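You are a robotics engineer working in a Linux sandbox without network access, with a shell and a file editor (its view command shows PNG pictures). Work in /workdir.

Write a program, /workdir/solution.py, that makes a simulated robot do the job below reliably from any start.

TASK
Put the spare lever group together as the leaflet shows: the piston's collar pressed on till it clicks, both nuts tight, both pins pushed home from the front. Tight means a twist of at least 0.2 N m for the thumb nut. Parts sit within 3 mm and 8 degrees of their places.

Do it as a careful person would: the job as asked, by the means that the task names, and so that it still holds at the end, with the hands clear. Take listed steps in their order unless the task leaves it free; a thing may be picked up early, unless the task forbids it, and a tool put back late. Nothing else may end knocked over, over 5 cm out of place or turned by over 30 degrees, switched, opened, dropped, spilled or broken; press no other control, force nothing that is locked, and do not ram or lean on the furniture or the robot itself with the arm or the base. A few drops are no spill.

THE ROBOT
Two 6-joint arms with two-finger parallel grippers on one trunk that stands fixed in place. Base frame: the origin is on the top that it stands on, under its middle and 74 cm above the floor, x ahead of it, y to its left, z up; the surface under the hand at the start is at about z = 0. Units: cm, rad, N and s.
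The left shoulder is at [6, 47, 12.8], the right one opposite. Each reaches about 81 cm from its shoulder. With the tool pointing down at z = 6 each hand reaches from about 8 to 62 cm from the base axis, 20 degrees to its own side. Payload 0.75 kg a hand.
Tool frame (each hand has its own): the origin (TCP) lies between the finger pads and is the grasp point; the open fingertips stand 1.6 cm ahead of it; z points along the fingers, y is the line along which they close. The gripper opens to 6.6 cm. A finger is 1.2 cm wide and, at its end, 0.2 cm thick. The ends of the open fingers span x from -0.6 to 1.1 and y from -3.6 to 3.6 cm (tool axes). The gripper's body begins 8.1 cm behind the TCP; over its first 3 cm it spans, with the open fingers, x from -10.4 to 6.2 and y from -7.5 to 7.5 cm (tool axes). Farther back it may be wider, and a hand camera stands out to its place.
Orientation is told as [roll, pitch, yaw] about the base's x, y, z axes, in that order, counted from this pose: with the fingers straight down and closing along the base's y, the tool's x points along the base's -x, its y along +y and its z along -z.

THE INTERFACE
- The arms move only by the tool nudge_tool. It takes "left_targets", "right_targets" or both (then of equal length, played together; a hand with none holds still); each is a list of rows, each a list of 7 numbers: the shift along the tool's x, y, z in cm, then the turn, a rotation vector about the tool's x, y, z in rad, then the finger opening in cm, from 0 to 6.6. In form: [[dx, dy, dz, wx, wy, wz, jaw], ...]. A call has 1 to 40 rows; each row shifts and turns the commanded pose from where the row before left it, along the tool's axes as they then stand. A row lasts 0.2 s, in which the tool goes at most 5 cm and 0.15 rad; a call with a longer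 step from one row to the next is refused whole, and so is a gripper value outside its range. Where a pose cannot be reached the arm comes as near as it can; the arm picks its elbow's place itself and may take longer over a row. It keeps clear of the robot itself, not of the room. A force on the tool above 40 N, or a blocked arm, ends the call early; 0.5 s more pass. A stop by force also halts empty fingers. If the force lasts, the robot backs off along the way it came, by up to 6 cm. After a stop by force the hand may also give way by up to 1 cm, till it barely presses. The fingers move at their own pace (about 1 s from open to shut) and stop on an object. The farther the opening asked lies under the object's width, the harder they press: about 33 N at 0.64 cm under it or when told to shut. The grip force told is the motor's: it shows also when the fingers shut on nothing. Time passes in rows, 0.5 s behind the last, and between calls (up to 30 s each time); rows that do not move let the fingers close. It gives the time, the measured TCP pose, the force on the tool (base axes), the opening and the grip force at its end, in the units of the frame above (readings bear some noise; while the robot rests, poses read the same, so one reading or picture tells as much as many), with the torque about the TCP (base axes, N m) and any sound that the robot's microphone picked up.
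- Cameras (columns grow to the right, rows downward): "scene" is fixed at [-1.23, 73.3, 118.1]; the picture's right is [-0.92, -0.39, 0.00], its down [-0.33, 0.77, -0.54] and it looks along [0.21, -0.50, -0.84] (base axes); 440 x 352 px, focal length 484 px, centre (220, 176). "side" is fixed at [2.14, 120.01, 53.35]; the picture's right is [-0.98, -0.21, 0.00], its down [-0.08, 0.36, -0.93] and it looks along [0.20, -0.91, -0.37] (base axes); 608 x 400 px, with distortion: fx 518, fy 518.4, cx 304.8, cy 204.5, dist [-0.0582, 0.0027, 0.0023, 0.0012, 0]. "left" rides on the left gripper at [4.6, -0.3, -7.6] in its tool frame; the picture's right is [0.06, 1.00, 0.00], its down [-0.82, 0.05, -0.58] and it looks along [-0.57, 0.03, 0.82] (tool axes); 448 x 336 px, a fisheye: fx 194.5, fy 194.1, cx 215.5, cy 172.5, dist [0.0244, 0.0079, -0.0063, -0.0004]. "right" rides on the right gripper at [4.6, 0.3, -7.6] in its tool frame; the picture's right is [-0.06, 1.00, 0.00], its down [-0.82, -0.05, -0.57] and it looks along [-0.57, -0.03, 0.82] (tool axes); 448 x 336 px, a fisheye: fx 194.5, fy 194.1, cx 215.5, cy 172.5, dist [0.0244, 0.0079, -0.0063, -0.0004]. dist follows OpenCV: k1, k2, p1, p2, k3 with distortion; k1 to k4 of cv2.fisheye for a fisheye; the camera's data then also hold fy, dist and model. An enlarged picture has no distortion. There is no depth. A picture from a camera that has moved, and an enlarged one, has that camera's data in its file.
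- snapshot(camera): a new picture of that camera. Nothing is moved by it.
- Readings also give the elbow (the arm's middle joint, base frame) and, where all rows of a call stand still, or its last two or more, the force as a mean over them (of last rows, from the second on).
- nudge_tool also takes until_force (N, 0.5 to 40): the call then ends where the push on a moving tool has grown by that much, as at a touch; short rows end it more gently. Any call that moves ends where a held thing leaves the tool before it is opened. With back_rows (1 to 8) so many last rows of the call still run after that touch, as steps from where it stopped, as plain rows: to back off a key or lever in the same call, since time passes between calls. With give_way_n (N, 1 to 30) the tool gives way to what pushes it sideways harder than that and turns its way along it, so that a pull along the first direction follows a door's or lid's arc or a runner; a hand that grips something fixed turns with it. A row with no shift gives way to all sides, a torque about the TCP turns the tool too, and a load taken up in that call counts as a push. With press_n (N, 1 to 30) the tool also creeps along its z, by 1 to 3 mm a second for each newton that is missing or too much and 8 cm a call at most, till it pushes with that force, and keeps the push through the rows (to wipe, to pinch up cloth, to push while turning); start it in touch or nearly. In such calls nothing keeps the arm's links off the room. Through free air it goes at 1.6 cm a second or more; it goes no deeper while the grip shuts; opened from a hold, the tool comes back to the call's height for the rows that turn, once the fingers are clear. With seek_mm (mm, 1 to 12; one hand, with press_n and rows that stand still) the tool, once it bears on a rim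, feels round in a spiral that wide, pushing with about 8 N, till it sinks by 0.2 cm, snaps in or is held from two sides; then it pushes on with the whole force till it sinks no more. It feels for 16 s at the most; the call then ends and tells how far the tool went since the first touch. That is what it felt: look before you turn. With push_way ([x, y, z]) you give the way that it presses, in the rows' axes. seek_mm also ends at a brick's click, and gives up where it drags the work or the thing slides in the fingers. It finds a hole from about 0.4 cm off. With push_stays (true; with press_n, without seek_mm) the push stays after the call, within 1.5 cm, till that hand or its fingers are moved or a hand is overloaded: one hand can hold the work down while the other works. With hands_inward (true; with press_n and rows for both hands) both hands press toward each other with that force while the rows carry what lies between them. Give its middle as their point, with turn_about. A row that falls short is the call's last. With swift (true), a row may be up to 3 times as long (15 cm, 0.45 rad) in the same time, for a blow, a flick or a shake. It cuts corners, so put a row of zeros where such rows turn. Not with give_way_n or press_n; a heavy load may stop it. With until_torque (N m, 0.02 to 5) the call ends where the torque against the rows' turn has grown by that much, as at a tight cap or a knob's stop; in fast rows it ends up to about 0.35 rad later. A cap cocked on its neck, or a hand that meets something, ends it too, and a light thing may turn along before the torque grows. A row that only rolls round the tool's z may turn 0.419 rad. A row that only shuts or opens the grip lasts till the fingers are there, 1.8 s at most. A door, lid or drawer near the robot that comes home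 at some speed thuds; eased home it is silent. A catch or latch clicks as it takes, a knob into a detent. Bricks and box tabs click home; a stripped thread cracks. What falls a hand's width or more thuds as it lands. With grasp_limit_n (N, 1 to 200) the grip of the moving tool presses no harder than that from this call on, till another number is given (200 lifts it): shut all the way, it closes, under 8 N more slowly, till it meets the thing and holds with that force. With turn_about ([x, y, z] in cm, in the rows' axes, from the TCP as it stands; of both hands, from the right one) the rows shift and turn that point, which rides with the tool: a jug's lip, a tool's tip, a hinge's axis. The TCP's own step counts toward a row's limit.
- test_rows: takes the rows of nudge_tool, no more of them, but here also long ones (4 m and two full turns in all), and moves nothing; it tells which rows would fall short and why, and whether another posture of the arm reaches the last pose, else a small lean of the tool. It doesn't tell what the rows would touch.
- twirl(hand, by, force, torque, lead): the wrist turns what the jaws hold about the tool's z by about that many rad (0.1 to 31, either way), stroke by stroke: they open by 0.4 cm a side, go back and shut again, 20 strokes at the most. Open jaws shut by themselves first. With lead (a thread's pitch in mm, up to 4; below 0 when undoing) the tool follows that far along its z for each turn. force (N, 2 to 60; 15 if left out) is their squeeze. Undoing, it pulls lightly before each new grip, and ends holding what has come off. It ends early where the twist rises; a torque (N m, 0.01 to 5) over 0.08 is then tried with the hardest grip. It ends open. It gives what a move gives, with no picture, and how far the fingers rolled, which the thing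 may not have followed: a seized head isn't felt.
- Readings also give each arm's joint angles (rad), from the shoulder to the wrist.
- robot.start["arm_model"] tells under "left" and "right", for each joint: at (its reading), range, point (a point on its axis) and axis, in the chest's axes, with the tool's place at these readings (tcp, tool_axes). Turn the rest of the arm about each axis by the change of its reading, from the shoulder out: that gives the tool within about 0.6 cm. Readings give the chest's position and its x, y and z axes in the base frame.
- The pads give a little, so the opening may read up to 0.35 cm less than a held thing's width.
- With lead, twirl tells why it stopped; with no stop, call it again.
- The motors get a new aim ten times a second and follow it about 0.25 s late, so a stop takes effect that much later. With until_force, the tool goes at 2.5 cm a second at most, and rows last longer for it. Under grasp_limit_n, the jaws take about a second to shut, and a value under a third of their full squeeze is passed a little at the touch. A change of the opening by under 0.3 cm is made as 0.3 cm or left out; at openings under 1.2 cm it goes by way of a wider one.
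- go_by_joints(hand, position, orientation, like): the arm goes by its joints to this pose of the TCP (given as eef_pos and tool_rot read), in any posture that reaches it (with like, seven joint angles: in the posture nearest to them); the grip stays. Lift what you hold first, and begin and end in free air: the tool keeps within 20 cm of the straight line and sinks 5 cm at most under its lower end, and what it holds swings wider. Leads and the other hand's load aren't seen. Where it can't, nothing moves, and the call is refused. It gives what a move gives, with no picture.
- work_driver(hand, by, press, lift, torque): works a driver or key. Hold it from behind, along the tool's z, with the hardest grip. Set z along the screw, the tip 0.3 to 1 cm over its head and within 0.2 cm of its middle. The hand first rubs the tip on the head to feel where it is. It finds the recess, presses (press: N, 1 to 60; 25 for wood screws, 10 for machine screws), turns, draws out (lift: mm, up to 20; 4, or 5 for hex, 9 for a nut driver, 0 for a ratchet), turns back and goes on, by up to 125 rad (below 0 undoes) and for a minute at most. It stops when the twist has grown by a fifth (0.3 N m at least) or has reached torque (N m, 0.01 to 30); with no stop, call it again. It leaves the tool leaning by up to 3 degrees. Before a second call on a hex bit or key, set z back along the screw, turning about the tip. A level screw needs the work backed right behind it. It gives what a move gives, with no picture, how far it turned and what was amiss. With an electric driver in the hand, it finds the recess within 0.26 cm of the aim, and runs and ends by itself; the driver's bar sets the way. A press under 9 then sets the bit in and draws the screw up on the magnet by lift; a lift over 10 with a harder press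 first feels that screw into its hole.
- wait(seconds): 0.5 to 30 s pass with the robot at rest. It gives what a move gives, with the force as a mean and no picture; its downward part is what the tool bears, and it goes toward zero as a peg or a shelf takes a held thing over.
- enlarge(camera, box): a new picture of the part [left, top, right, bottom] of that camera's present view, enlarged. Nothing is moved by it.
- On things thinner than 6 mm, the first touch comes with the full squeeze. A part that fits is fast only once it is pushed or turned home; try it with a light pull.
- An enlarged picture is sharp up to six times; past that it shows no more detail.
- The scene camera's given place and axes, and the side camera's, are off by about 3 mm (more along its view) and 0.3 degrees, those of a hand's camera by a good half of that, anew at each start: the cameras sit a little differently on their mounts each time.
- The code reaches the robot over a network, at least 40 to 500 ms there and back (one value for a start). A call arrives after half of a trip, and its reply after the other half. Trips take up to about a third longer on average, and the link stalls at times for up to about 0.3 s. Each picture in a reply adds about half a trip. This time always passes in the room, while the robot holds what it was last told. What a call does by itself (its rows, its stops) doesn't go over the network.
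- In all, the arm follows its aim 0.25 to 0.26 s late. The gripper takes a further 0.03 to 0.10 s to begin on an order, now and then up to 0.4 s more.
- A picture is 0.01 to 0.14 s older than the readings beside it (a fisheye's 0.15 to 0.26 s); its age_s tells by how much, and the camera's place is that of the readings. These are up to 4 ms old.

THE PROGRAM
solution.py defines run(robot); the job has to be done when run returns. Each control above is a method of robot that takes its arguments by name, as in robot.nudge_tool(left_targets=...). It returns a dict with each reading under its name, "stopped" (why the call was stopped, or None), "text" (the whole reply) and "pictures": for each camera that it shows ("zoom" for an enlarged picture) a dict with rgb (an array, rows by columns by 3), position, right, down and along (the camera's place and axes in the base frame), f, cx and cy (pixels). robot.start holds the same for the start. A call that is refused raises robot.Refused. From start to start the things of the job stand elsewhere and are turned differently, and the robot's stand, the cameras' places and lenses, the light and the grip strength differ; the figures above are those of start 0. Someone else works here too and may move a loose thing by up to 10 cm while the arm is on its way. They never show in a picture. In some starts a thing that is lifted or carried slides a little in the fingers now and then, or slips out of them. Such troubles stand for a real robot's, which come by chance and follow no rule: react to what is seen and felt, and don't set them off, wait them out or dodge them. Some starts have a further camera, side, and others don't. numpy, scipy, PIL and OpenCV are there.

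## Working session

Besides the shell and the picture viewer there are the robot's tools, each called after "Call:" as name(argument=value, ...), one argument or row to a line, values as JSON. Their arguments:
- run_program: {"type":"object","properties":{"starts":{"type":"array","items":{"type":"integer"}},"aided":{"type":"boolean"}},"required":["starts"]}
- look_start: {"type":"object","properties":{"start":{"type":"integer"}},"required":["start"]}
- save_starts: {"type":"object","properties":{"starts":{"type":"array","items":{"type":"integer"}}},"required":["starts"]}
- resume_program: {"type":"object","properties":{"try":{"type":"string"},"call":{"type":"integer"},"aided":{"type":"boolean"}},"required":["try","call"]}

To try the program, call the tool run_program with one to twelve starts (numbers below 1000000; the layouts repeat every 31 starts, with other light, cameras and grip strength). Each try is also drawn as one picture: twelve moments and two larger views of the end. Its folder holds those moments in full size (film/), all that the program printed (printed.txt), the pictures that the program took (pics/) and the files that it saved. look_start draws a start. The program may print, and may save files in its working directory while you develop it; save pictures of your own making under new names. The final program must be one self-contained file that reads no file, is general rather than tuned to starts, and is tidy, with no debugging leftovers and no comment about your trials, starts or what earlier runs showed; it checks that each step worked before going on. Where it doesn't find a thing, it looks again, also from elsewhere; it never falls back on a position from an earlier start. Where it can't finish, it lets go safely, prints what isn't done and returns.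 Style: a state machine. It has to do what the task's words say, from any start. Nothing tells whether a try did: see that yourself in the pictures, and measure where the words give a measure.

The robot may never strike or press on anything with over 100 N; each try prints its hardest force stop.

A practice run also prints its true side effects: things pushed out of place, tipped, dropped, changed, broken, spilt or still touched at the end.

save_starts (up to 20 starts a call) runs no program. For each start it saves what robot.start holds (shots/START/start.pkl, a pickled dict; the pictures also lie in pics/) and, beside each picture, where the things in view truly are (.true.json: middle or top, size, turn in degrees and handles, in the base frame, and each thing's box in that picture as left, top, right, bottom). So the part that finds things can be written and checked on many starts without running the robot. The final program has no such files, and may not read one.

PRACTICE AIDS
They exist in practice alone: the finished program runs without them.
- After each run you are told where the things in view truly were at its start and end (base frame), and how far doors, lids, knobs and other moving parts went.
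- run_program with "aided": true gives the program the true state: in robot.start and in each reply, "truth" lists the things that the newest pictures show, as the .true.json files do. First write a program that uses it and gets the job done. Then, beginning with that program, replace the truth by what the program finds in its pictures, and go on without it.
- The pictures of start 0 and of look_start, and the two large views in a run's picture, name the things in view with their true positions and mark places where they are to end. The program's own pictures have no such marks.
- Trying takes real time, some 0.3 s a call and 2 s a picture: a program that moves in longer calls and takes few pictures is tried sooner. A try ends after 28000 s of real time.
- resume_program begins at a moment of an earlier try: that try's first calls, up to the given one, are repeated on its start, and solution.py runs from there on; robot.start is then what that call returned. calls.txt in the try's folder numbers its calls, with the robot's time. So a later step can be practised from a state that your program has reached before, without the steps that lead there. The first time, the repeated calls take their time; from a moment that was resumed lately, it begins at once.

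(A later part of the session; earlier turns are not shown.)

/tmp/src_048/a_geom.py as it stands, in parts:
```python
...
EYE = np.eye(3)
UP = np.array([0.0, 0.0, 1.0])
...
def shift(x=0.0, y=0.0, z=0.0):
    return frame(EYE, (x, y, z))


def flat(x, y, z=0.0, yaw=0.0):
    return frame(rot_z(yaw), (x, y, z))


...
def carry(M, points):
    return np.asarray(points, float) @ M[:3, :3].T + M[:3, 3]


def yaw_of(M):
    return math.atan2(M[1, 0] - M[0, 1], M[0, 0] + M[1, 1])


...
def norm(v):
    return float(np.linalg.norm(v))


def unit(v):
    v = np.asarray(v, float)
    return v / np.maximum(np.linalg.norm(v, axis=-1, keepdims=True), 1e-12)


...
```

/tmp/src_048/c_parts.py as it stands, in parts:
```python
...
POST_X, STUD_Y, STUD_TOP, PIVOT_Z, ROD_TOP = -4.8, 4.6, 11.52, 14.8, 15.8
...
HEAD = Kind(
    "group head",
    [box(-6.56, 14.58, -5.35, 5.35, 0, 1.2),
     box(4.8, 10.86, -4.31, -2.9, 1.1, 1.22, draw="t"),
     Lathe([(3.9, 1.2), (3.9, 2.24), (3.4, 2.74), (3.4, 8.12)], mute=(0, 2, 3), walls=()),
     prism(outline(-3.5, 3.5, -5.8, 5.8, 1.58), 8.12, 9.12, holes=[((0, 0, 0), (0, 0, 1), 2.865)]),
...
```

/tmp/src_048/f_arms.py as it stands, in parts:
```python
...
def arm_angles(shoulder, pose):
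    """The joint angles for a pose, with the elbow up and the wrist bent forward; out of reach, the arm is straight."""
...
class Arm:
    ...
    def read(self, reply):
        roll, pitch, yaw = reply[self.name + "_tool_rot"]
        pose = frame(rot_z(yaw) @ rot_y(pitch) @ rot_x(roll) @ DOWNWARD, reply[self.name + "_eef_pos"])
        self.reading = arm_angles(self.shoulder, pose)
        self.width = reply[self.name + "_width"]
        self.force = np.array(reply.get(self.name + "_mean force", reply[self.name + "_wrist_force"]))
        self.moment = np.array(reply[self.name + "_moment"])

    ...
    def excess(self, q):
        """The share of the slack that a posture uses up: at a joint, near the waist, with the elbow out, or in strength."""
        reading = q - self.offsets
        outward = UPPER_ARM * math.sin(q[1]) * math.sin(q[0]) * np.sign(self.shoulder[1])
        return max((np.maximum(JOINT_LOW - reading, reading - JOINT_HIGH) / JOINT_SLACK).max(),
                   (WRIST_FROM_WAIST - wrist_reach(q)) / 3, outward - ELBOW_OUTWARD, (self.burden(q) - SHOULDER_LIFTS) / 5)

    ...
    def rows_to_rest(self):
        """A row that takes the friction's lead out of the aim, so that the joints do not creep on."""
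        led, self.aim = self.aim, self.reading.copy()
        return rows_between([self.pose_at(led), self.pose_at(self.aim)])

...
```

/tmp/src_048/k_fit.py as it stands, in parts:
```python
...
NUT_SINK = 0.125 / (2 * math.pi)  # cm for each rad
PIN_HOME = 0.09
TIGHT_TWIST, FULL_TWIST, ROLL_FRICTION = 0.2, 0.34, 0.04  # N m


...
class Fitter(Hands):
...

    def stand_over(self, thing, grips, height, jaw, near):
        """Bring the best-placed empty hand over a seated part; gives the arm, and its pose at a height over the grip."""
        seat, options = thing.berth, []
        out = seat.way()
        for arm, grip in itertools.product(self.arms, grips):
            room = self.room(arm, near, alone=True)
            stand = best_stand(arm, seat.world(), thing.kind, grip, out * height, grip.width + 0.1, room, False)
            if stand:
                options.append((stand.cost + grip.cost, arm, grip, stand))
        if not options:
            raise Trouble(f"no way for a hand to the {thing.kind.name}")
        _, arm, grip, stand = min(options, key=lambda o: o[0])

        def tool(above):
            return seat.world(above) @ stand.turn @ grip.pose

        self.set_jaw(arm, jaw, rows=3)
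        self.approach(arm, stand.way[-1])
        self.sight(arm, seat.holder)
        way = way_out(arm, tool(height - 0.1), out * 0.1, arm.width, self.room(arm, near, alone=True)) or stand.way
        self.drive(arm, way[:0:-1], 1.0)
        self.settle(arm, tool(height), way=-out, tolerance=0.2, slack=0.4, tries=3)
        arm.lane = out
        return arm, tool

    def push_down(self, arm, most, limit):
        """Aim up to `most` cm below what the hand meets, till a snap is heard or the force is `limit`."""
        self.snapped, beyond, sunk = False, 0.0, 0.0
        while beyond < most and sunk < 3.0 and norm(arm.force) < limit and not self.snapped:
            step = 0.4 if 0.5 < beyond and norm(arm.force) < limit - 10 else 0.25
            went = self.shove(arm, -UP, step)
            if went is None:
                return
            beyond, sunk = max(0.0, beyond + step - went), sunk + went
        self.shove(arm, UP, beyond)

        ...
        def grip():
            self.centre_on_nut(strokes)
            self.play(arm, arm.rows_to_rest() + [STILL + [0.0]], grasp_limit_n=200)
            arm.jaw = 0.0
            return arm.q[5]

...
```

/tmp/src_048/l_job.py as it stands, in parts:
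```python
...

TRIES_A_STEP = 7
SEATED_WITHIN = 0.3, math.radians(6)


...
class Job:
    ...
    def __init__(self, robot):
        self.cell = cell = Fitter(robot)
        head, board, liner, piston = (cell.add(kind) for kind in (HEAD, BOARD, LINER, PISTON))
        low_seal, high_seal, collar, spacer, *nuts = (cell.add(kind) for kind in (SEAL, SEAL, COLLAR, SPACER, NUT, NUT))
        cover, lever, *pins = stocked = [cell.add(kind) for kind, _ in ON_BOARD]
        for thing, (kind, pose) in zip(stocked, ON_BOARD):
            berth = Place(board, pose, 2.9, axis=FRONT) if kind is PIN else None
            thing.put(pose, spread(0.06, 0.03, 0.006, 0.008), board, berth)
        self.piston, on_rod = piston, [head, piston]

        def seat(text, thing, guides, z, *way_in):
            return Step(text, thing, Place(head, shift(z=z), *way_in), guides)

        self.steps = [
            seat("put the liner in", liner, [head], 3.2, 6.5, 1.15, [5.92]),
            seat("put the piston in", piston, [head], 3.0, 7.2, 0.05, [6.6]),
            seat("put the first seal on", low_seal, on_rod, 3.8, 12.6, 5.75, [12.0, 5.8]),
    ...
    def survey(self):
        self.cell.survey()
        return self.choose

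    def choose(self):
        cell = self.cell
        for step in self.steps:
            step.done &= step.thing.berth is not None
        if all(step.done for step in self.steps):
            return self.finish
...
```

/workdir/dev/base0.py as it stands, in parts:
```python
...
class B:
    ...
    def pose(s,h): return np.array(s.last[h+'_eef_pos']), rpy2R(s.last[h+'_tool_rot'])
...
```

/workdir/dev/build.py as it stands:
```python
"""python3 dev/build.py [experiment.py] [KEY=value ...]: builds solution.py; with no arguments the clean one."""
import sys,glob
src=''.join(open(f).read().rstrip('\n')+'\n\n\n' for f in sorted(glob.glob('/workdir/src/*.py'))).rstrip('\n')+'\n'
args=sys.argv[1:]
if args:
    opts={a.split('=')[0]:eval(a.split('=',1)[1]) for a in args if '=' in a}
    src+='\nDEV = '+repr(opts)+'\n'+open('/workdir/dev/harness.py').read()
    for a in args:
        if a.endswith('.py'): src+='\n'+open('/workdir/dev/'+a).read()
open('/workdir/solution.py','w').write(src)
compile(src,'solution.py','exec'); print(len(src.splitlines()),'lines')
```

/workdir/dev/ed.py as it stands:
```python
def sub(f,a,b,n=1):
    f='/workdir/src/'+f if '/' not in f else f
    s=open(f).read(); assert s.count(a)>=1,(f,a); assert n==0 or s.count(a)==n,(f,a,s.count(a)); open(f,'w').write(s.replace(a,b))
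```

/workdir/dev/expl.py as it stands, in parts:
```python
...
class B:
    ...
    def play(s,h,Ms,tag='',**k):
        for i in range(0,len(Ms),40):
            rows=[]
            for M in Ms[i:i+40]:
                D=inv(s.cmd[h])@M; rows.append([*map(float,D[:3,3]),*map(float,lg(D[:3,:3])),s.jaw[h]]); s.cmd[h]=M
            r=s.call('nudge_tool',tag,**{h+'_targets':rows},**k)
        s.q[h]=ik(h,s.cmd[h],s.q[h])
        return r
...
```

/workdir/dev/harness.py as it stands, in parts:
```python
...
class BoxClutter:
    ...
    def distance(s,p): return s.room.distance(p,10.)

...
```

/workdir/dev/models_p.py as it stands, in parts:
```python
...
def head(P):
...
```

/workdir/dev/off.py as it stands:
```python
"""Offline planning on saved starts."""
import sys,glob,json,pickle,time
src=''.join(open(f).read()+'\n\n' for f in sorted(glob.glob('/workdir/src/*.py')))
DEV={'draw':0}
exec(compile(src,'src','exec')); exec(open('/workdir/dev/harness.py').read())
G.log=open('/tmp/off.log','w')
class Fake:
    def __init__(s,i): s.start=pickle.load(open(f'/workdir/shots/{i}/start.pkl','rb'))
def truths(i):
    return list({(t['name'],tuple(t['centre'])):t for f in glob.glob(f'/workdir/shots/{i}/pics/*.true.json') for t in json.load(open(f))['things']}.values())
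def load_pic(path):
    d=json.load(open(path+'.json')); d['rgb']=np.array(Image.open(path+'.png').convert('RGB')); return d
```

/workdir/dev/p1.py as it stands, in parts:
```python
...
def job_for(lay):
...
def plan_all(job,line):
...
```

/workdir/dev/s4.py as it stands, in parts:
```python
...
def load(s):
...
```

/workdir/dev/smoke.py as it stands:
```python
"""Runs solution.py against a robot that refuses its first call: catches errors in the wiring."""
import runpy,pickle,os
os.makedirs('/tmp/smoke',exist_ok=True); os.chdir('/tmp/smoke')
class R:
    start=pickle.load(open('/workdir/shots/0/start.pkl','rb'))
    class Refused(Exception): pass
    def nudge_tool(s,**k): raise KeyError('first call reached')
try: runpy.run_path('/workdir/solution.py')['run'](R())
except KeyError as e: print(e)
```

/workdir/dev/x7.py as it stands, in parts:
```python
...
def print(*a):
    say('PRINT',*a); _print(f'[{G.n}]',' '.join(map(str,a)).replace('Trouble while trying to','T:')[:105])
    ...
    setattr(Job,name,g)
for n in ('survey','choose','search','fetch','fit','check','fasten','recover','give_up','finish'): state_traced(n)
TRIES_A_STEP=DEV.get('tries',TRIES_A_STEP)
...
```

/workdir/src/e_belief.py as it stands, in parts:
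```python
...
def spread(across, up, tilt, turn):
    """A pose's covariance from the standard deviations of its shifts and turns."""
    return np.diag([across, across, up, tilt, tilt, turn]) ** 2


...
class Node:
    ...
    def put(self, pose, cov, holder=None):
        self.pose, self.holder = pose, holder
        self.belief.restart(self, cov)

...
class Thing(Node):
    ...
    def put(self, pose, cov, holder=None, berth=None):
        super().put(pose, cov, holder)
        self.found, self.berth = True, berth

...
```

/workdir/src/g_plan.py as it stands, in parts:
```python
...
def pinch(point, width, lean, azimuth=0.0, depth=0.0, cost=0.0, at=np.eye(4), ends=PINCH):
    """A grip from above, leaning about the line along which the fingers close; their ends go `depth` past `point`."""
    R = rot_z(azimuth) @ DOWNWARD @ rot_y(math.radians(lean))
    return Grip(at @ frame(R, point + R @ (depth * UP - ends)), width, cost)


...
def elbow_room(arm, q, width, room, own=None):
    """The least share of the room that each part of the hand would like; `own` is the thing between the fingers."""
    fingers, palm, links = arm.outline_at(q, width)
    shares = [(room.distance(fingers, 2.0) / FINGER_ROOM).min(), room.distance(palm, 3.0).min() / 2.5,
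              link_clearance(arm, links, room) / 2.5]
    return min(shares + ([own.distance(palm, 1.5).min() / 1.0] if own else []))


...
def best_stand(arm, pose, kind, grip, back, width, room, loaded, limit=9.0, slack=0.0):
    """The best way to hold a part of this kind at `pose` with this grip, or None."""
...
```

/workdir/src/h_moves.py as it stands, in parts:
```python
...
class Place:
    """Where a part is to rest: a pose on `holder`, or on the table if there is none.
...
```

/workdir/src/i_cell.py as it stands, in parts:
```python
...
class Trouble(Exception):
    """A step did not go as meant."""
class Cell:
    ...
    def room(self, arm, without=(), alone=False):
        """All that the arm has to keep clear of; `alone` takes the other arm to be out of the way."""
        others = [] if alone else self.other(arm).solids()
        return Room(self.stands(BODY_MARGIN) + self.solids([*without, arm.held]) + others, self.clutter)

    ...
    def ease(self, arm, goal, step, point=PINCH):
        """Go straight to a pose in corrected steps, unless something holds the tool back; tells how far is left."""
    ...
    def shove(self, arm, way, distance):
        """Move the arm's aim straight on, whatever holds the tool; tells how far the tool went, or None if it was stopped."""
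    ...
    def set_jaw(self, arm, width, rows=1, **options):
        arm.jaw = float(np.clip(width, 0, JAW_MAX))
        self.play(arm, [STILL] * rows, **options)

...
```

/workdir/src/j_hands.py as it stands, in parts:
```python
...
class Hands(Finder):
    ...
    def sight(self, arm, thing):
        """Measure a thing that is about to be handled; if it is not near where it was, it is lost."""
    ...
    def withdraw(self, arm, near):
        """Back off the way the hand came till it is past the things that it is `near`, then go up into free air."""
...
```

View /tmp/m.png

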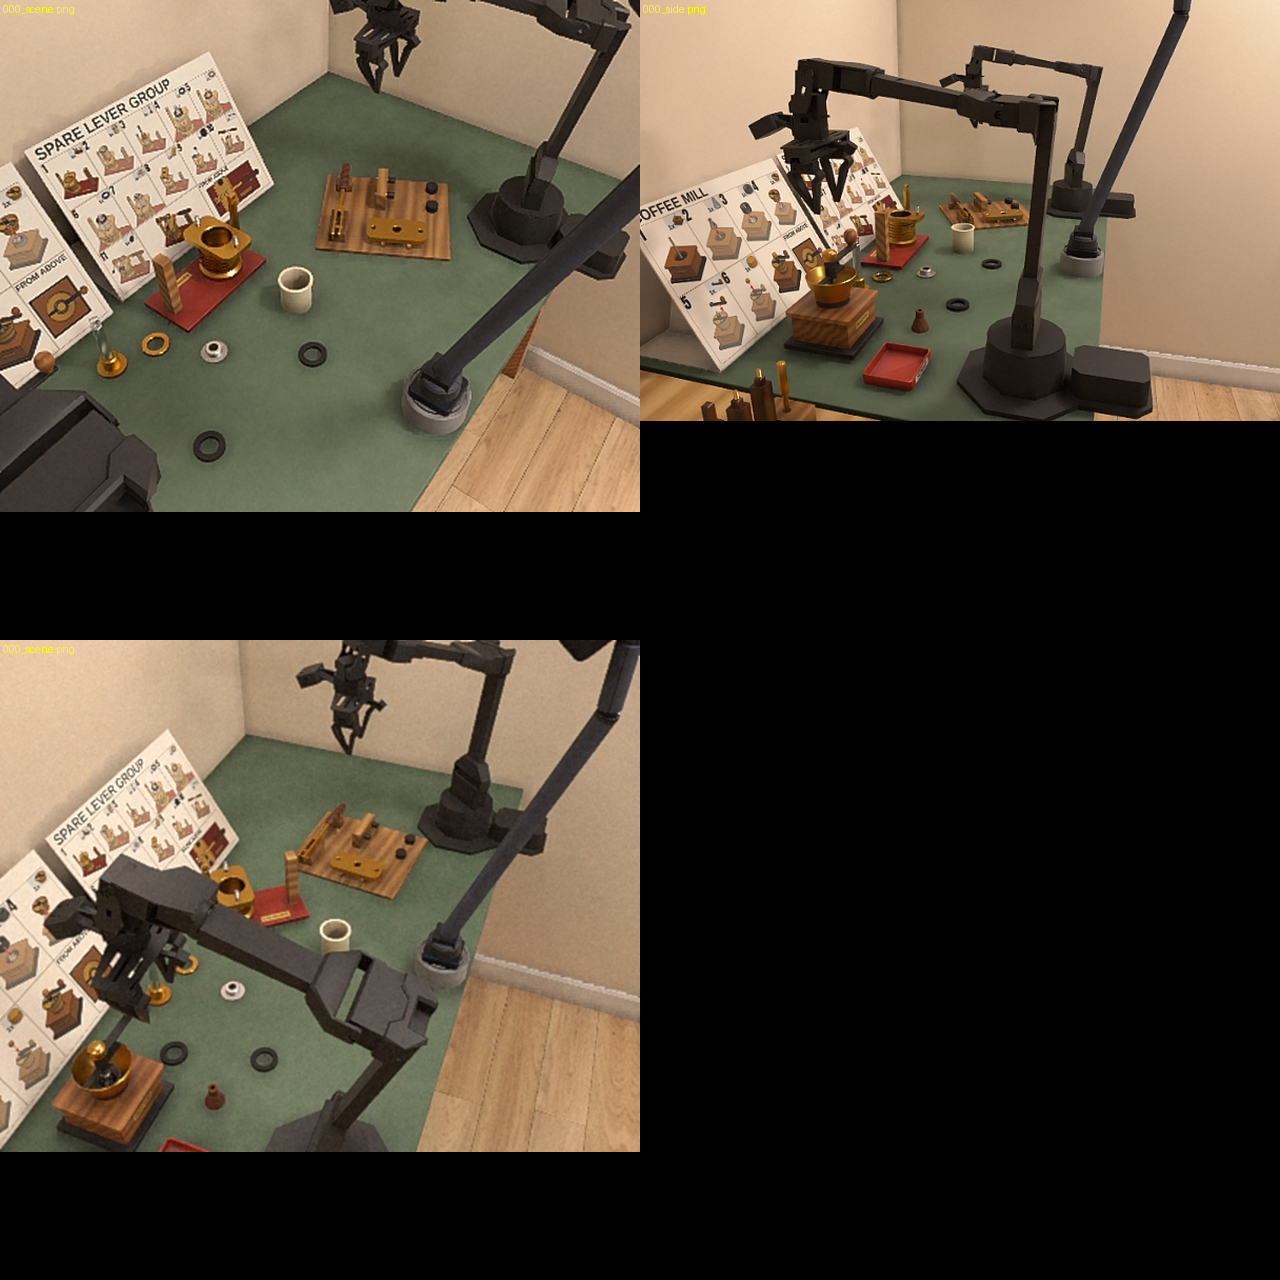

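```bash
cd /workdir; cat > /tmp/t2.py <<'E'
import sys; sys.argv=sys.argv[:1]
exec(open('/workdir/dev/p1.py').read())
for name,(dx,dy,da) in {'post5':(-2.1,-3.5,-15),'x-2':(-2,0,0),'x-4':(-4,0,0),'y-4':(0,-4,0),'post4':(-1.7,-2.8,-12)}.items():
    job=job_for(25); h=job.cell.things[0]
    if name=='post5': print(np.round(h.pose[:3,3],1),math.degrees(yaw_of(h.pose)))
    h.pose=shift(dx,dy)@h.pose@flat(0,0,0,math.radians(da)); plan_all(job,name)
E
python3 /tmp/t2.py; python3 - <<'E'
import json,glob
for f in glob.glob('/workdir/shots/25/pics/000_scene.true.json'):
    for t in json.load(open(f))['things']: print(t['name'],t['centre'],t['size'],t['yaw'])
E
```

```text
[46.2 -1.6  0. ] 91.0
post5 li:r1.8 pi:l0.5R pi:r1.5 se:l2.4 sp:l2.7 se:r1.4 co:r1.9 [r15] co:r4.2 [r17] th:r0.5 turn:l16/2.0,r0/1.8 th:r1.6 turn:r11/1.6 [r30] le:r1.4 pi:r0.8 pi:r2.0 [r63] [r50]
x-2 li:l1.6 pi:l3.6 se:l2.0 sp:l2.1 se:l2.0 co:l1.9 [NONE] co:r4.9 [r26] th:r0.6 turn:l12/2.0,r4/1.9 th:r3.4 turn:l26/0.8,r19/0.3 [r30] le:r2.5 pi:r1.2 pi:r2.5 [r90] [r76]
x-4 li:l1.3 pi:l3.0 se:l1.6 sp:l1.8 se:l1.7 co:l1.5 [r23] co:r3.6 [r24] th:r0.5 turn:l9/2.0,r2/1.8 th:r2.9 turn:l23/1.3,r16/0.6 [r30] le:r1.9 pi:r1.1 pi:r1.9 [l61] [r61]
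y-4 li:r2.0 pi:l0.5R pi:r2.5 se:l0.1R se:r2.2 sp:l0.1R sp:r2.2 se:r2.3 co:r2.3 [r22] co:r2.6 [r24] th:r0.5 turn:l22/2.0,r0/1.8 th:r2.8 turn:r16/0.5 [r30] le:r2.0 pi:r1.3 pi:r2.6 [r90] [r76]
post4 li:r1.9 pi:l0.5R pi:r1.7 se:l2.4 sp:l2.6 se:r1.6 co:r1.9 [r17] co:r4.6 [r19] th:r0.5 turn:l16/2.0,r2/1.8 th:r2.3 turn:l33/0.0,r13/0.8 [r30] le:r1.5 pi:r0.8 pi:r2.0 [r76] [r63]
spare group head [46.1, 2.4, 7.9] [21.2, 11.6, 15.8] 91.0
cylinder liner [30.1, -3.8, 3.2] [6.0, 6.0, 6.4] 19.0
piston [45.8, 25.0, 6.4] [4.7, 4.7, 12.8] -109.0
piston seal [23.2, 25.9, 0.4] [4.8, 4.8, 0.8] 177.0
piston seal [20.9, 3.6, 0.4] [4.8, 4.8, 0.8] 124.0
spacer ring [43.3, 17.8, 0.4] [4.6, 4.6, 0.8] 10.0
cylinder cover [24.6, -28.6, 2.3] [5.8, 11.6, 1.0] -60.0
hand lever [37.8, -28.6, 3.9] [22.8, 2.2, 2.2] -60.0
cross pin [31.8, -35.4, 3.4] [1.4, 1.4, 4.1] -60.0
cross pin [34.3, -39.7, 3.4] [1.4, 1.4, 4.1] -60.0
piston collar [34.4, 13.0, 0.8] [4.4, 4.4, 1.6] 103.0
thumb nut [23.0, -39.9, 1.6] [2.6, 2.6, 1.6] -60.0
thumb nut [26.0, -45.1, 1.6] [2.6, 2.6, 1.6] -60.0
crank nut [41.6, 43.4, 16.3] [2.6, 2.6, 1.9] -90.0
mill crank [41.6, 39.2, 16.3] [10.6, 2.6, 3.8] -90.0
mill hopper [41.6, 43.4, 11.5] [9.0, 9.0, 5.8] -90.0
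```

```bash
cd /workdir; cat > /tmp/e1.py <<'E'
exec(open('dev/ed.py').read())
sub('k_fit.py','''    def stand_over(self, thing, grips, height, jaw, near):
        """Bring the best-placed empty hand over a seated part; gives the arm, and its pose at a height over the grip."""
        seat, options = thing.berth, []
''','''    def stand_over(self, thing, grips, height, jaw, near, seat=None):
        """Bring the best-placed empty hand over a seated part; gives the arm, and its pose at a height over the grip."""
        seat, options = seat or thing.berth, []
''')
sub('k_fit.py','''    def push_down(self,''','''    def draw_closer(self, head):
        """Pull the group head a few centimetres toward a shoulder, by the foot of its post."""
        grips = [pinch((POST_X, 0, 4.5), 3.2, lean, azimuth, depth=0.6, cost=((abs(lean) - 50) / 30) ** 2)
                 for lean, azimuth in itertools.product((-70, -55, -40), (-0.35, 0, 0.35))]
        arm, tool = self.stand_over(head, grips, 3.0, 3.2, [], Place(head, np.eye(4), 3.0, axis=-EYE[0]))
        post, tail = carry(head.pose, [(POST_X, 0, 0), (TRAILS_X, 0, 0)])
        way = unit((arm.shoulder - post) * (1, 1, 0))

        def pulled(distance):
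            return flat(*(post + way * distance)[:2], 0, math.atan2(*(tail - post - way * distance)[1::-1])) @ shift(-POST_X)

        raised = carry(pulled(PULL), HEAD.points) + UP
        if self.room(arm, [head], alone=True).distance(raised).min() < 0.9 or self.ease(arm, tool(0.0), 0.9) > 0.4:
            raise Trouble("no room to pull the group head closer")
        self.play(arm, arm.rows_to_rest())
        self.set_jaw(arm, 0.0, grasp_limit_n=200)
        gone = 0.0
        for _ in range(12):
            gone += gone < PULL and norm(arm.force) < 30 and self.shove(arm, way, 0.6) or 0.0
        self.play(arm, arm.rows_to_rest())
        self.set_jaw(arm, 3.2, rows=3)
        head.put(pulled(gone), spread(0.5, 0.02, 0.003, 0.08))
        self.withdraw(arm, [head])
        self.sight(arm, head)

    def push_down(self,''')
sub('k_fit.py','''PIN_HOME = 0.09
''','''PIN_HOME = 0.09
PULL, TRAILS_X = 4.5, 7.0  # how far the group head is pulled, and the point of it that trails behind the post
''')
sub('l_job.py','''        self.cell.survey()
        return self.choose
''','''        self.cell.survey()
        return self.draw_closer

    def draw_closer(self):
        if self.head.found and min(norm((self.head.pose[:3, 3] - arm.shoulder)[:2]) for arm in self.cell.arms) > EASY_REACH:
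            self.cell.draw_closer(self.head)
        return self.choose
''')
sub('l_job.py','self.piston, on_rod = piston, [head, piston]','self.head, self.piston, on_rod = head, piston, [head, piston]')
sub('l_job.py','TRIES_A_STEP = 7\n','TRIES_A_STEP = 7\nEASY_REACH = 59.3\n')
E
python3 /tmp/e1.py; sed -i "s/for n in ('survey','choose'/for n in ('survey','draw_closer','choose'/" dev/x7.py
cat > /tmp/t2.py <<'E'
import sys; sys.argv=sys.argv[:1]
exec(open('/workdir/dev/p1.py').read())
print([(i,round(min(norm((job_for(i).head.pose[:3,3]-s)[:2]) for s in ((6,47,0),(6,-47,0))),1)) for i in (13,25,23,15,29,10,12)])
job=job_for(25); cell=job.cell; arm=cell.arms[1]; room=cell.room(arm,alone=True)
for lean in (-70,-55,-40,40,55,70):
  for az in (-.35,0,.35,math.pi):
    g=pinch((POST_X,0,4.5),3.2,lean,az,depth=.6); T=job.head.pose@g.pose
    s=best_stand(arm,job.head.pose,HEAD,g,job.head.pose[:3,0]*-3,3.3,room,False)
    print(lean,round(az,2),np.round(g.pose[:3,2],2),np.round(g.pose[:3,0],2),s and round(s.cost,2),round(elbow_room(arm,arm_angles(arm.shoulder,T),3.3,room),2),round(arm.excess(arm_angles(arm.shoulder,T)),1))
E
python3 /tmp/t2.py
```

```text
[(13, 59.0), (25, 60.6), (23, 52.7), (15, 53.3), (29, 48.8), (10, 49.2), (12, 48.9)]
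-70 -0.35 [ 0.88 -0.32 -0.34] [-0.32  0.12 -0.94] None -1.27 -3.9
-70 0 [ 0.94  0.   -0.34] [-0.34  0.   -0.94] 1.01 0.71 -6.2
-70 0.35 [ 0.88  0.32 -0.34] [-0.32 -0.12 -0.94] None -1.27 -3.9
-70 3.14 [-0.94  0.   -0.34] [ 0.34 -0.   -0.94] None -0.24 5.5
-55 -0.35 [ 0.77 -0.28 -0.57] [-0.54  0.2  -0.82] None -1.7 -3.3
-55 0 [ 0.82  0.   -0.57] [-0.57  0.   -0.82] 0.54 0.83 -5.7
-55 0.35 [ 0.77  0.28 -0.57] [-0.54 -0.2  -0.82] None -1.7 -3.7
-55 3.14 [-0.82  0.   -0.57] [ 0.57 -0.   -0.82] None -0.19 3.7
-40 -0.35 [ 0.6  -0.22 -0.77] [-0.72  0.26 -0.64] None -1.61 -4.1
-40 0 [ 0.64  0.   -0.77] [-0.77  0.   -0.64] None 0.08 -4.9
-40 0.35 [ 0.6   0.22 -0.77] [-0.72 -0.26 -0.64] None -1.61 -3.2
-40 3.14 [-0.64  0.   -0.77] [ 0.77 -0.   -0.64] None -0.42 2.8
40 -0.35 [-0.6   0.22 -0.77] [-0.72  0.26  0.64] None -0.27 3.3
40 0 [-0.64  0.   -0.77] [-0.77  0.    0.64] None -0.53 2.8
40 0.35 [-0.6  -0.22 -0.77] [-0.72 -0.26  0.64] None -0.89 2.8
40 3.14 [ 0.64 -0.   -0.77] [ 0.77 -0.    0.64] None -0.0 -5.1
55 -0.35 [-0.77  0.28 -0.57] [-0.54  0.2   0.82] None -0.23 6.2
55 0 [-0.82  0.   -0.57] [-0.57  0.    0.82] None -0.21 3.6
55 0.35 [-0.77 -0.28 -0.57] [-0.54 -0.2   0.82] None -0.44 3.1
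55 3.14 [ 0.82 -0.   -0.57] [ 0.57 -0.    0.82] 5.6 0.15 -5.8
70 -0.35 [-0.88  0.32 -0.34] [-0.32  0.12  0.94] None -1.62 8.8
70 0 [-0.94  0.   -0.34] [-0.34  0.    0.94] None -1.14 5.4
70 0.35 [-0.88 -0.32 -0.34] [-0.32 -0.12  0.94] None -1.17 4.3
70 3.14 [ 0.94 -0.   -0.34] [ 0.34 -0.    0.94] None -1.24 -6.2
```

```bash
cd /workdir; cat > /tmp/e1.py <<'E'
exec(open('dev/ed.py').read())
sub('k_fit.py','''        grips = [pinch((POST_X, 0, 4.5), 3.2, lean, azimuth, depth=0.6, cost=((abs(lean) - 50) / 30) ** 2)
                 for lean, azimuth in itertools.product((-70, -55, -40), (-0.35, 0, 0.35))]
''','''        grips = [pinch((POST_X, 0, 4.5), 3.2, lean, depth=0.5) for lean in (-50, -60, -70)]
''')
sub('k_fit.py','''        for _ in range(12):
            gone += gone < PULL and norm(arm.force) < 30 and self.shove(arm, way, 0.6) or 0.0
''','''        for _ in range(12):
            if gone < PULL - 0.3 and norm(arm.force) < 30:
                gone += self.shove(arm, way, 0.6) or 0.0
''')
sub('l_job.py','EASY_REACH = 59.3','EASY_REACH = 59.7')
E
python3 /tmp/e1.py; python3 dev/build.py x7.py tries=4; python3 dev/smoke.py | tail -2
```

```text
2796 lines

calls 0 t 0 real 0 cpu 1
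```

Call:
run_program(
  starts=[25,28,29,15,21,6,14,13],
  aided=true,
)

```text
start 25: the program ran to its end; ended at 1973 s after 1331 calls; force stops 0; side effects: none; picture: runs/049_start25/film.png
truly, at the start (base frame, cm): spare group head middle [46.1, 2.4, 7.9], turned 91.0 degrees; cylinder liner middle [30.1, -3.8, 3.2], turned 19.0 degrees; piston middle [45.8, 25.0, 6.4], turned -109.0 degrees; piston seal middle [23.2, 25.9, 0.4], turned 177.0 degrees; piston seal middle [20.9, 3.6, 0.4], turned 124.0 degrees; spacer ring middle [43.3, 17.8, 0.4], turned 10.0 degrees; cylinder cover middle [24.6, -28.6, 2.3], turned -60.0 degrees; hand lever middle [37.8, -28.6, 3.9], turned -60.0 degrees; cross pin middle [31.8, -35.4, 3.4], turned -60.0 degrees; cross pin middle [34.3, -39.7, 3.4], turned -60.0 degrees; piston collar middle [34.4, 13.0, 0.8], turned 103.0 degrees; thumb nut middle [23.0, -39.9, 1.6], turned -60.0 degrees; thumb nut middle [26.0, -45.1, 1.6], turned -60.0 degrees; crank nut middle [41.6, 43.4, 16.3], turned -90.0 degrees; mill crank middle [41.6, 39.2, 16.3], turned -90.0 degrees; mill hopper middle [41.6, 43.4, 11.5], turned -90.0 degrees
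truly, at the end (base frame, cm): spare group head middle [44.2, -0.3, 7.9], turned 79.0 degrees; piston middle [43.5, -4.2, 9.4], turned 79.0 degrees; cylinder cover middle [43.4, -4.1, 10.1], turned 79.0 degrees; hand lever middle [44.4, 1.1, 14.8], turned 79.0 degrees; cross pin middle [43.0, -9.0, 14.8], turned -78.0 degrees; cross pin middle [43.8, -4.3, 14.8], turned 27.0 degrees; thumb nut middle [38.9, -3.3, 11.4], turned 84.0 degrees; thumb nut middle [47.9, -5.1, 11.4], turned 101.0 degrees; crank nut middle [41.6, 43.4, 16.3], turned -90.0 degrees; mill crank middle [41.6, 39.2, 16.3], turned -90.0 degrees; mill hopper middle [41.6, 43.4, 11.5], turned -90.0 degrees; ring burr middle [41.6, 43.4, 8.0], turned -90.0 degrees; cone burr middle [41.6, 43.4, 8.6], turned -90.0 degrees; scrap tray middle [26.6, 50.4, 1.0], turned -90.0 degrees; worn cone burr middle [27.6, 36.4, 2.0], turned -90.0 degrees; coffee mill middle [41.6, 43.4, 8.2], turned -90.0 degrees
[433] The cover is not in its place; taking it again.
[442] T: put the cover on: the cover is not where it was
[780] T: tighten a thumb nut: the right arm stopped in row 4 (right hand): the held thing left the tool; the co
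[1026] T: put a pin in: the right arm stopped in row 13 (right hand): the arm was blocked (hand on something out
[1051] T: push a pin home: the pin is not where it was
[1148] T: push a pin home: not found: pin
[1237] T: push a pin home: not found: pin
[1329] T: push a pin home: not found: pin
[1331] Not done: push a pin home
calls 1331 t 1973.0 real 1455 cpu 160

start 28: the program ran to its end; ended at 1315 s after 781 calls; force stops 0; side effects: none; picture: runs/049_start28/film.png
truly, at the start (base frame, cm): spare group head middle [24.3, -4.6, 7.9], turned 2.0 degrees; cylinder liner middle [12.3, 10.4, 3.2], turned 110.0 degrees; piston middle [43.8, 22.2, 6.4], turned -31.0 degrees; piston seal middle [19.8, 20.1, 0.4], turned 170.0 degrees; piston seal middle [25.1, 10.8, 0.4], turned -3.0 degrees; spacer ring middle [40.8, -4.0, 0.4], turned 131.0 degrees; cylinder cover middle [22.7, -19.9, 2.3], turned -89.0 degrees; hand lever middle [34.3, -26.3, 3.9], turned -89.0 degrees; cross pin middle [25.8, -29.4, 3.4], turned -89.0 degrees; cross pin middle [25.9, -34.4, 3.4], turned -89.0 degrees; piston collar middle [31.7, 21.1, 0.8], turned 137.0 degrees; thumb nut middle [15.9, -29.1, 1.6], turned -89.0 degrees; thumb nut middle [16.0, -35.1, 1.6], turned -89.0 degrees; crank nut middle [36.6, 48.4, 16.3], turned -90.0 degrees; mill crank middle [36.6, 44.2, 16.3], turned -90.0 degrees; mill hopper middle [36.6, 48.4, 11.5], turned -90.0 degrees
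truly, at the end (base frame, cm): spare group head middle [24.3, -4.6, 7.9], turned 2.0 degrees; cylinder liner middle [20.3, -4.7, 6.4], turned -178.0 degrees; piston middle [20.3, -4.7, 9.4], turned -178.0 degrees; piston seal middle [20.3, -4.7, 4.2], turned -65.0 degrees; piston seal middle [20.4, -4.7, 5.8], turned 70.0 degrees; spacer ring middle [20.3, -4.7, 5.0], turned 146.0 degrees; cylinder cover middle [20.3, -4.7, 10.1], turned -179.0 degrees; hand lever middle [25.8, -4.5, 14.8], turned 2.0 degrees; cross pin middle [15.6, -5.4, 14.8], turned 5.0 degrees; cross pin middle [20.4, -5.2, 14.8], turned 4.0 degrees; piston collar middle [20.3, -4.7, 7.1], turned -96.0 degrees; thumb nut middle [20.2, -0.1, 11.4], turned -52.0 degrees; thumb nut middle [20.5, -9.3, 11.4], turned 162.0 degrees; crank nut middle [36.6, 48.4, 16.3], turned -90.0 degrees; mill crank middle [36.6, 44.2, 16.3], turned -90.0 degrees; mill hopper middle [36.6, 48.4, 11.5], turned -90.0 degrees
[781] The lever group is put together.
calls 781 t 1315.0 real 942 cpu 69

start 29: the program ran to its end; ended at 1908 s after 924 calls; force stops 0; side effects: none; picture: runs/049_start29/film.png
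truly, at the start (base frame, cm): spare group head middle [31.1, 1.1, 7.9], turned -90.0 degrees; cylinder liner middle [43.3, 20.6, 3.2], turned 120.0 degrees; piston middle [33.7, 29.7, 6.4], turned -71.0 degrees; piston seal middle [15.8, 3.6, 0.4], turned -114.0 degrees; piston seal middle [13.1, -5.2, 0.4], turned -141.0 degrees; spacer ring middle [42.7, -3.2, 0.4], turned -97.0 degrees; cylinder cover middle [28.0, -21.6, 2.3], turned -99.0 degrees; hand lever middle [38.4, -29.9, 3.9], turned -99.0 degrees; cross pin middle [29.4, -31.4, 3.4], turned -99.0 degrees; cross pin middle [28.6, -36.4, 3.4], turned -99.0 degrees; piston collar middle [24.7, 19.6, 0.8], turned -86.0 degrees; thumb nut middle [20.8, -27.9, 1.6], turned 59.0 degrees; thumb nut middle [18.8, -35.3, 1.6], turned -99.0 degrees; crank nut middle [36.6, 48.4, 16.3], turned -90.0 degrees; mill crank middle [36.6, 44.2, 16.3], turned -90.0 degrees; mill hopper middle [36.6, 48.4, 11.5], turned -90.0 degrees
truly, at the end (base frame, cm): spare group head middle [31.1, 1.1, 7.9], turned -90.0 degrees; cylinder liner middle [31.2, 5.2, 6.4], turned 61.0 degrees; piston middle [31.2, 5.1, 9.4], turned -90.0 degrees; piston seal middle [31.1, 5.1, 5.8], turned 64.0 degrees; piston seal middle [31.2, 5.1, 4.2], turned -52.0 degrees; spacer ring middle [31.2, 5.1, 5.0], turned -109.0 degrees; cylinder cover middle [31.1, 5.1, 10.1], turned 89.0 degrees; hand lever middle [31.2, -0.3, 14.8], turned -90.0 degrees; cross pin middle [30.8, 9.9, 14.8], turned -87.0 degrees; cross pin middle [30.8, 5.1, 14.8], turned -88.0 degrees; thumb nut middle [35.8, 5.1, 11.4], turned -40.0 degrees; thumb nut middle [26.6, 5.2, 11.4], turned 43.0 degrees; crank nut middle [36.6, 48.4, 16.3], turned -90.0 degrees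; mill crank middle [36.6, 44.2, 16.3], turned -90.0 degrees; mill hopper middle [36.6, 48.4, 11.5], turned -90.0 degrees; ring burr middle [36.6, 48.4, 8.0], turned -90.0 degrees
[95] T: put the liner in: the liner is not where it was
[839] T: put a pin in: the pin does not come out
[924] The lever group is put together.
calls 924 t 1907.5 real 1185 cpu 88

start 15: the program ran to its end; ended at 1588 s after 868 calls; force stops 0; side effects: none; picture: runs/049_start15/film.png
truly, at the start (base frame, cm): spare group head middle [35.7, -1.4, 7.9], turned -88.0 degrees; cylinder liner middle [27.9, 24.9, 3.2], turned -58.0 degrees; piston middle [45.2, 23.5, 6.4], turned 54.0 degrees; piston seal middle [45.0, 14.8, 0.4], turned -47.0 degrees; piston seal middle [45.8, -7.1, 0.4], turned 91.0 degrees; spacer ring middle [30.4, 16.0, 0.4], turned -74.0 degrees; cylinder cover middle [34.5, -23.1, 2.3], turned -92.0 degrees; hand lever middle [45.7, -30.1, 3.9], turned -92.0 degrees; cross pin middle [36.9, -32.7, 3.4], turned -92.0 degrees; cross pin middle [36.7, -37.7, 3.4], turned -92.0 degrees; piston collar middle [46.7, 4.3, 0.8], turned -103.0 degrees; thumb nut middle [27.1, -31.8, 1.6], turned -92.0 degrees; thumb nut middle [26.0, -39.6, 1.6], turned -146.0 degrees; parts board middle [36.7, -29.7, 2.4], turned -92.0 degrees; mill crank middle [41.6, 39.2, 16.3], turned -90.0 degrees; lever group leaflet middle [62.4, -10.1, 13.3], turned -90.0 degrees
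truly, at the end (base frame, cm): spare group head middle [35.6, -1.4, 7.9], turned -88.0 degrees; cylinder liner middle [35.5, 2.6, 6.4], turned -64.0 degrees; piston middle [35.5, 2.5, 9.4], turned -87.0 degrees; piston seal middle [35.5, 2.5, 4.2], turned -43.0 degrees; piston seal middle [35.5, 2.5, 5.0], turned 46.0 degrees; spacer ring middle [30.7, 15.6, 0.4], turned -76.0 degrees; cylinder cover middle [35.4, 2.5, 10.1], turned 92.0 degrees; hand lever middle [35.8, -2.9, 14.8], turned -88.0 degrees; cross pin middle [34.9, 7.3, 14.8], turned -85.0 degrees; cross pin middle [35.1, 2.5, 14.8], turned -85.0 degrees; piston collar middle [35.5, 2.5, 7.1], turned -87.0 degrees; thumb nut middle [30.9, 2.4, 11.4], turned -174.0 degrees; thumb nut middle [40.1, 2.7, 11.4], turned -161.0 degrees; crank nut middle [41.6, 43.4, 16.3], turned -90.0 degrees; mill crank middle [41.6, 39.2, 16.3], turned -90.0 degrees; mill hopper middle [41.6, 43.4, 11.5], turned -90.0 degrees
[211] T: put the spacer ring on: the left arm stopped in row 6 (left hand): the held thing left the tool; the c
[868] The lever group is put together.
calls 868 t 1587.4 real 1010 cpu 72

start 21: the program ran to its end; ended at 1529 s after 906 calls; force stops 0; side effects: none; picture: runs/049_start21/film.png
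truly, at the start (base frame, cm): spare group head middle [23.9, 7.0, 7.9], turned -67.0 degrees; cylinder liner middle [40.7, 23.8, 3.2], turned -110.0 degrees; piston middle [46.0, 35.6, 6.4], turned -65.0 degrees; piston seal middle [7.5, 21.0, 0.4], turned 35.0 degrees; piston seal middle [33.8, 33.7, 0.4], turned 7.0 degrees; spacer ring middle [38.4, 15.4, 0.4], turned -96.0 degrees; cylinder cover middle [34.0, -15.7, 2.3], turned -84.0 degrees; hand lever middle [46.1, -20.9, 3.9], turned -84.0 degrees; cross pin middle [37.9, -24.8, 3.4], turned -84.0 degrees; cross pin middle [38.5, -29.8, 3.4], turned -84.0 degrees; piston collar middle [32.3, 26.8, 0.8], turned -108.0 degrees; thumb nut middle [28.0, -25.4, 1.6], turned -84.0 degrees; thumb nut middle [28.7, -31.4, 1.6], turned -84.0 degrees; parts board middle [37.2, -21.9, 2.4], turned -84.0 degrees; lever group leaflet middle [64.6, 1.6, 13.3], turned -90.0 degrees; mill crank middle [41.6, 49.2, 16.3], turned -90.0 degrees
truly, at the end (base frame, cm): spare group head middle [23.9, 7.0, 7.9], turned -67.0 degrees; cylinder liner middle [22.4, 10.7, 6.4], turned -111.0 degrees; piston middle [22.3, 10.7, 9.4], turned -67.0 degrees; piston seal middle [22.3, 10.7, 5.8], turned 91.0 degrees; piston seal middle [22.3, 10.7, 4.2], turned -1.0 degrees; spacer ring middle [22.3, 10.7, 5.0], turned -84.0 degrees; cylinder cover middle [22.3, 10.6, 10.1], turned 113.0 degrees; hand lever middle [24.4, 5.7, 14.8], turned -67.0 degrees; cross pin middle [20.1, 15.0, 14.8], turned -64.0 degrees; cross pin middle [21.9, 10.5, 14.8], turned -65.0 degrees; piston collar middle [22.3, 10.7, 7.1], turned -143.0 degrees; thumb nut middle [26.5, 12.5, 11.4], turned 120.0 degrees; thumb nut middle [18.1, 8.9, 11.4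], turned -113.0 degrees; mill crank middle [41.6, 49.2, 16.3], turned -90.0 degrees; crank nut middle [41.6, 53.4, 16.3], turned -90.0 degrees; mill hopper middle [41.6, 53.4, 11.5], turned -90.0 degrees
[343] T: put the cover on: the right arm stopped in row 9 (right hand): the held thing left the tool; the comma
[906] The lever group is put together.
calls 906 t 1529.1 real 1075 cpu 92

start 6: the program ran to its end; ended at 1418 s after 828 calls; force stops 0; side effects: none; picture: runs/049_start6/film.png
truly, at the start (base frame, cm): spare group head middle [23.3, -0.9, 7.9], turned -154.0 degrees; cylinder liner middle [38.3, 18.1, 3.2], turned 11.0 degrees; piston middle [42.7, 27.5, 6.4], turned -118.0 degrees; piston seal middle [15.1, 18.6, 0.4], turned 135.0 degrees; piston seal middle [41.1, -0.8, 0.4], turned 45.0 degrees; spacer ring middle [25.9, 31.8, 0.4], turned 49.0 degrees; cylinder cover middle [22.0, -18.7, 2.3], turned -96.0 degrees; hand lever middle [32.8, -26.4, 3.9], turned -96.0 degrees; cross pin middle [23.9, -28.4, 3.4], turned -96.0 degrees; cross pin middle [23.4, -33.4, 3.4], turned -96.0 degrees; piston collar middle [25.2, 15.9, 0.8], turned -120.0 degrees; thumb nut middle [14.2, -26.9, 1.6], turned -96.0 degrees; thumb nut middle [13.6, -32.9, 1.6], turned -96.0 degrees; crank nut middle [36.6, 48.4, 16.3], turned -90.0 degrees; mill crank middle [36.6, 44.2, 16.3], turned -90.0 degrees; mill hopper middle [36.6, 48.4, 11.5], turned -90.0 degrees
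truly, at the end (base frame, cm): spare group head middle [23.4, -0.9, 7.9], turned -154.0 degrees; cylinder liner middle [27.0, 0.8, 6.4], turned -143.0 degrees; piston middle [26.9, 0.8, 9.4], turned -154.0 degrees; piston seal middle [27.0, 0.8, 5.8], turned -142.0 degrees; piston seal middle [26.9, 0.8, 4.2], turned 26.0 degrees; spacer ring middle [26.9, 0.9, 5.0], turned 4.0 degrees; cylinder cover middle [26.9, 0.8, 10.1], turned -155.0 degrees; hand lever middle [22.1, -1.6, 14.8], turned -154.0 degrees; cross pin middle [31.1, 3.3, 14.8], turned -152.0 degrees; cross pin middle [26.7, 1.3, 14.8], turned -149.0 degrees; piston collar middle [26.9, 0.8, 7.1], turned -66.0 degrees; thumb nut middle [28.9, -3.3, 11.4], turned -148.0 degrees; thumb nut middle [25.0, 5.0, 11.4], turned 53.0 degrees; crank nut middle [36.6, 48.4, 16.3], turned -90.0 degrees; mill crank middle [36.6, 44.2, 16.3], turned -90.0 degrees; mill hopper middle [36.6, 48.4, 11.5], turned -90.0 degrees
[828] The lever group is put together.
calls 828 t 1418.4 real 961 cpu 69

start 14: the program ran to its end; ended at 1379 s after 800 calls; force stops 0; side effects: none; picture: runs/049_start14/film.png
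truly, at the start (base frame, cm): spare group head middle [26.9, -8.4, 7.9], turned 7.0 degrees; cylinder liner middle [41.6, 5.4, 3.2], turned -69.0 degrees; piston middle [34.1, 23.3, 6.4], turned -94.0 degrees; piston seal middle [14.0, 16.2, 0.4], turned 80.0 degrees; piston seal middle [36.1, 15.5, 0.4], turned 126.0 degrees; spacer ring middle [46.5, -4.4, 0.4], turned -24.0 degrees; cylinder cover middle [27.6, -29.9, 2.3], turned -68.0 degrees; hand lever middle [40.7, -31.7, 3.9], turned -68.0 degrees; cross pin middle [33.9, -37.6, 3.4], turned -68.0 degrees; cross pin middle [35.8, -42.2, 3.4], turned -68.0 degrees; piston collar middle [45.0, 15.2, 0.8], turned -96.0 degrees; thumb nut middle [23.8, -39.6, 1.6], turned 154.0 degrees; thumb nut middle [26.8, -46.5, 1.6], turned -68.0 degrees; crank nut middle [41.6, 43.4, 16.3], turned -90.0 degrees; mill hopper middle [41.6, 43.4, 11.5], turned -90.0 degrees; mill crank middle [41.6, 39.2, 16.3], turned -90.0 degrees
truly, at the end (base frame, cm): spare group head middle [26.9, -8.4, 7.9], turned 7.0 degrees; cylinder liner middle [23.0, -8.9, 6.4], turned 0.0 degrees; piston middle [23.0, -8.9, 9.4], turned -174.0 degrees; piston seal middle [23.0, -8.9, 5.8], turned -124.0 degrees; piston seal middle [23.0, -8.9, 4.2], turned -83.0 degrees; cylinder cover middle [23.0, -8.9, 10.1], turned 7.0 degrees; hand lever middle [28.4, -8.2, 14.8], turned 7.0 degrees; cross pin middle [18.3, -9.9, 14.8], turned 9.0 degrees; cross pin middle [23.1, -9.3, 14.8], turned 6.0 degrees; piston collar middle [23.0, -8.9, 7.1], turned 164.0 degrees; thumb nut middle [22.4, -4.3, 11.4], turned 176.0 degrees; thumb nut middle [23.5, -13.5, 11.4], turned -77.0 degrees; crank nut middle [41.6, 43.4, 16.3], turned -90.0 degrees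; mill crank middle [41.6, 39.2, 16.3], turned -90.0 degrees; mill hopper middle [41.6, 43.4, 11.5], turned -90.0 degrees; ring burr middle [41.6, 43.4, 8.0], turned -90.0 degrees
[734] T: put a pin in: the right arm fell short
[742] T: put a pin in: the right arm fell short
[800] The lever group is put together.
calls 800 t 1378.8 real 970 cpu 65

start 13: the program ran to its end; ended at 393 s after 417 calls; force stops 0; side effects: none; picture: runs/049_start13/film.png
truly, at the start (base frame, cm): spare group head middle [40.4, -1.2, 7.9], turned -140.0 degrees; cylinder liner middle [20.6, 3.1, 3.2], turned -56.0 degrees; piston middle [47.5, 25.6, 6.4], turned -84.0 degrees; piston seal middle [38.3, 35.8, 0.4], turned -99.0 degrees; piston seal middle [23.2, 31.4, 0.4], turned 175.0 degrees; spacer ring middle [46.4, 17.0, 0.4], turned 76.0 degrees; cylinder cover middle [24.3, -21.4, 2.3], turned -95.0 degrees; hand lever middle [35.2, -28.9, 3.9], turned -95.0 degrees; cross pin middle [26.4, -31.1, 3.4], turned -95.0 degrees; cross pin middle [26.0, -36.0, 3.4], turned -95.0 degrees; piston collar middle [35.0, 19.5, 0.8], turned 141.0 degrees; thumb nut middle [16.6, -29.8, 1.6], turned -95.0 degrees; thumb nut middle [16.1, -35.8, 1.6], turned -95.0 degrees; crank nut middle [41.6, 48.4, 16.3], turned -90.0 degrees; mill crank middle [41.6, 44.2, 16.3], turned -90.0 degrees; mill hopper middle [41.6, 48.4, 11.5], turned -90.0 degrees
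truly, at the end (base frame, cm): spare group head middle [40.4, -1.2, 7.9], turned -140.0 degrees; cylinder liner middle [20.8, 16.6, 2.9], turned -25.0 degrees; piston middle [47.5, 25.6, 6.4], turned -84.0 degrees; piston seal middle [38.3, 35.8, 0.4], turned -99.0 degrees; piston seal middle [23.2, 31.4, 0.4], turned 175.0 degrees; spacer ring middle [46.4, 17.0, 0.4], turned 76.0 degrees; cylinder cover middle [24.3, -21.4, 2.3], turned -95.0 degrees; hand lever middle [35.2, -28.9, 3.9], turned -95.0 degrees; cross pin middle [26.4, -31.1, 3.4], turned -95.0 degrees; cross pin middle [26.0, -36.0, 3.4], turned -95.0 degrees; piston collar middle [35.0, 19.5, 0.8], turned 141.0 degrees; thumb nut middle [16.6, -29.8, 1.6], turned -95.0 degrees; thumb nut middle [16.1, -35.8, 1.6], turned -95.0 degrees; crank nut middle [41.6, 48.4, 16.3], turned -90.0 degrees; mill crank middle [41.6, 44.2, 16.3], turned -90.0 degrees; mill hopper middle [41.6, 48.4, 11.5], turned -90.0 degrees
[97] T: put the liner in: the liner is not where it was
[150] T: put the liner in: the left arm stopped in row 8 (left hand): the held thing left the tool; the command
[285] T: put the liner in: not found: liner
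[415] T: put the liner in: not found: liner
[417] Not done: put the liner in; put the piston in; put the first seal on; put the spacer ring on; put the sec
calls 417 t 392.8 real 350 cpu 71
```

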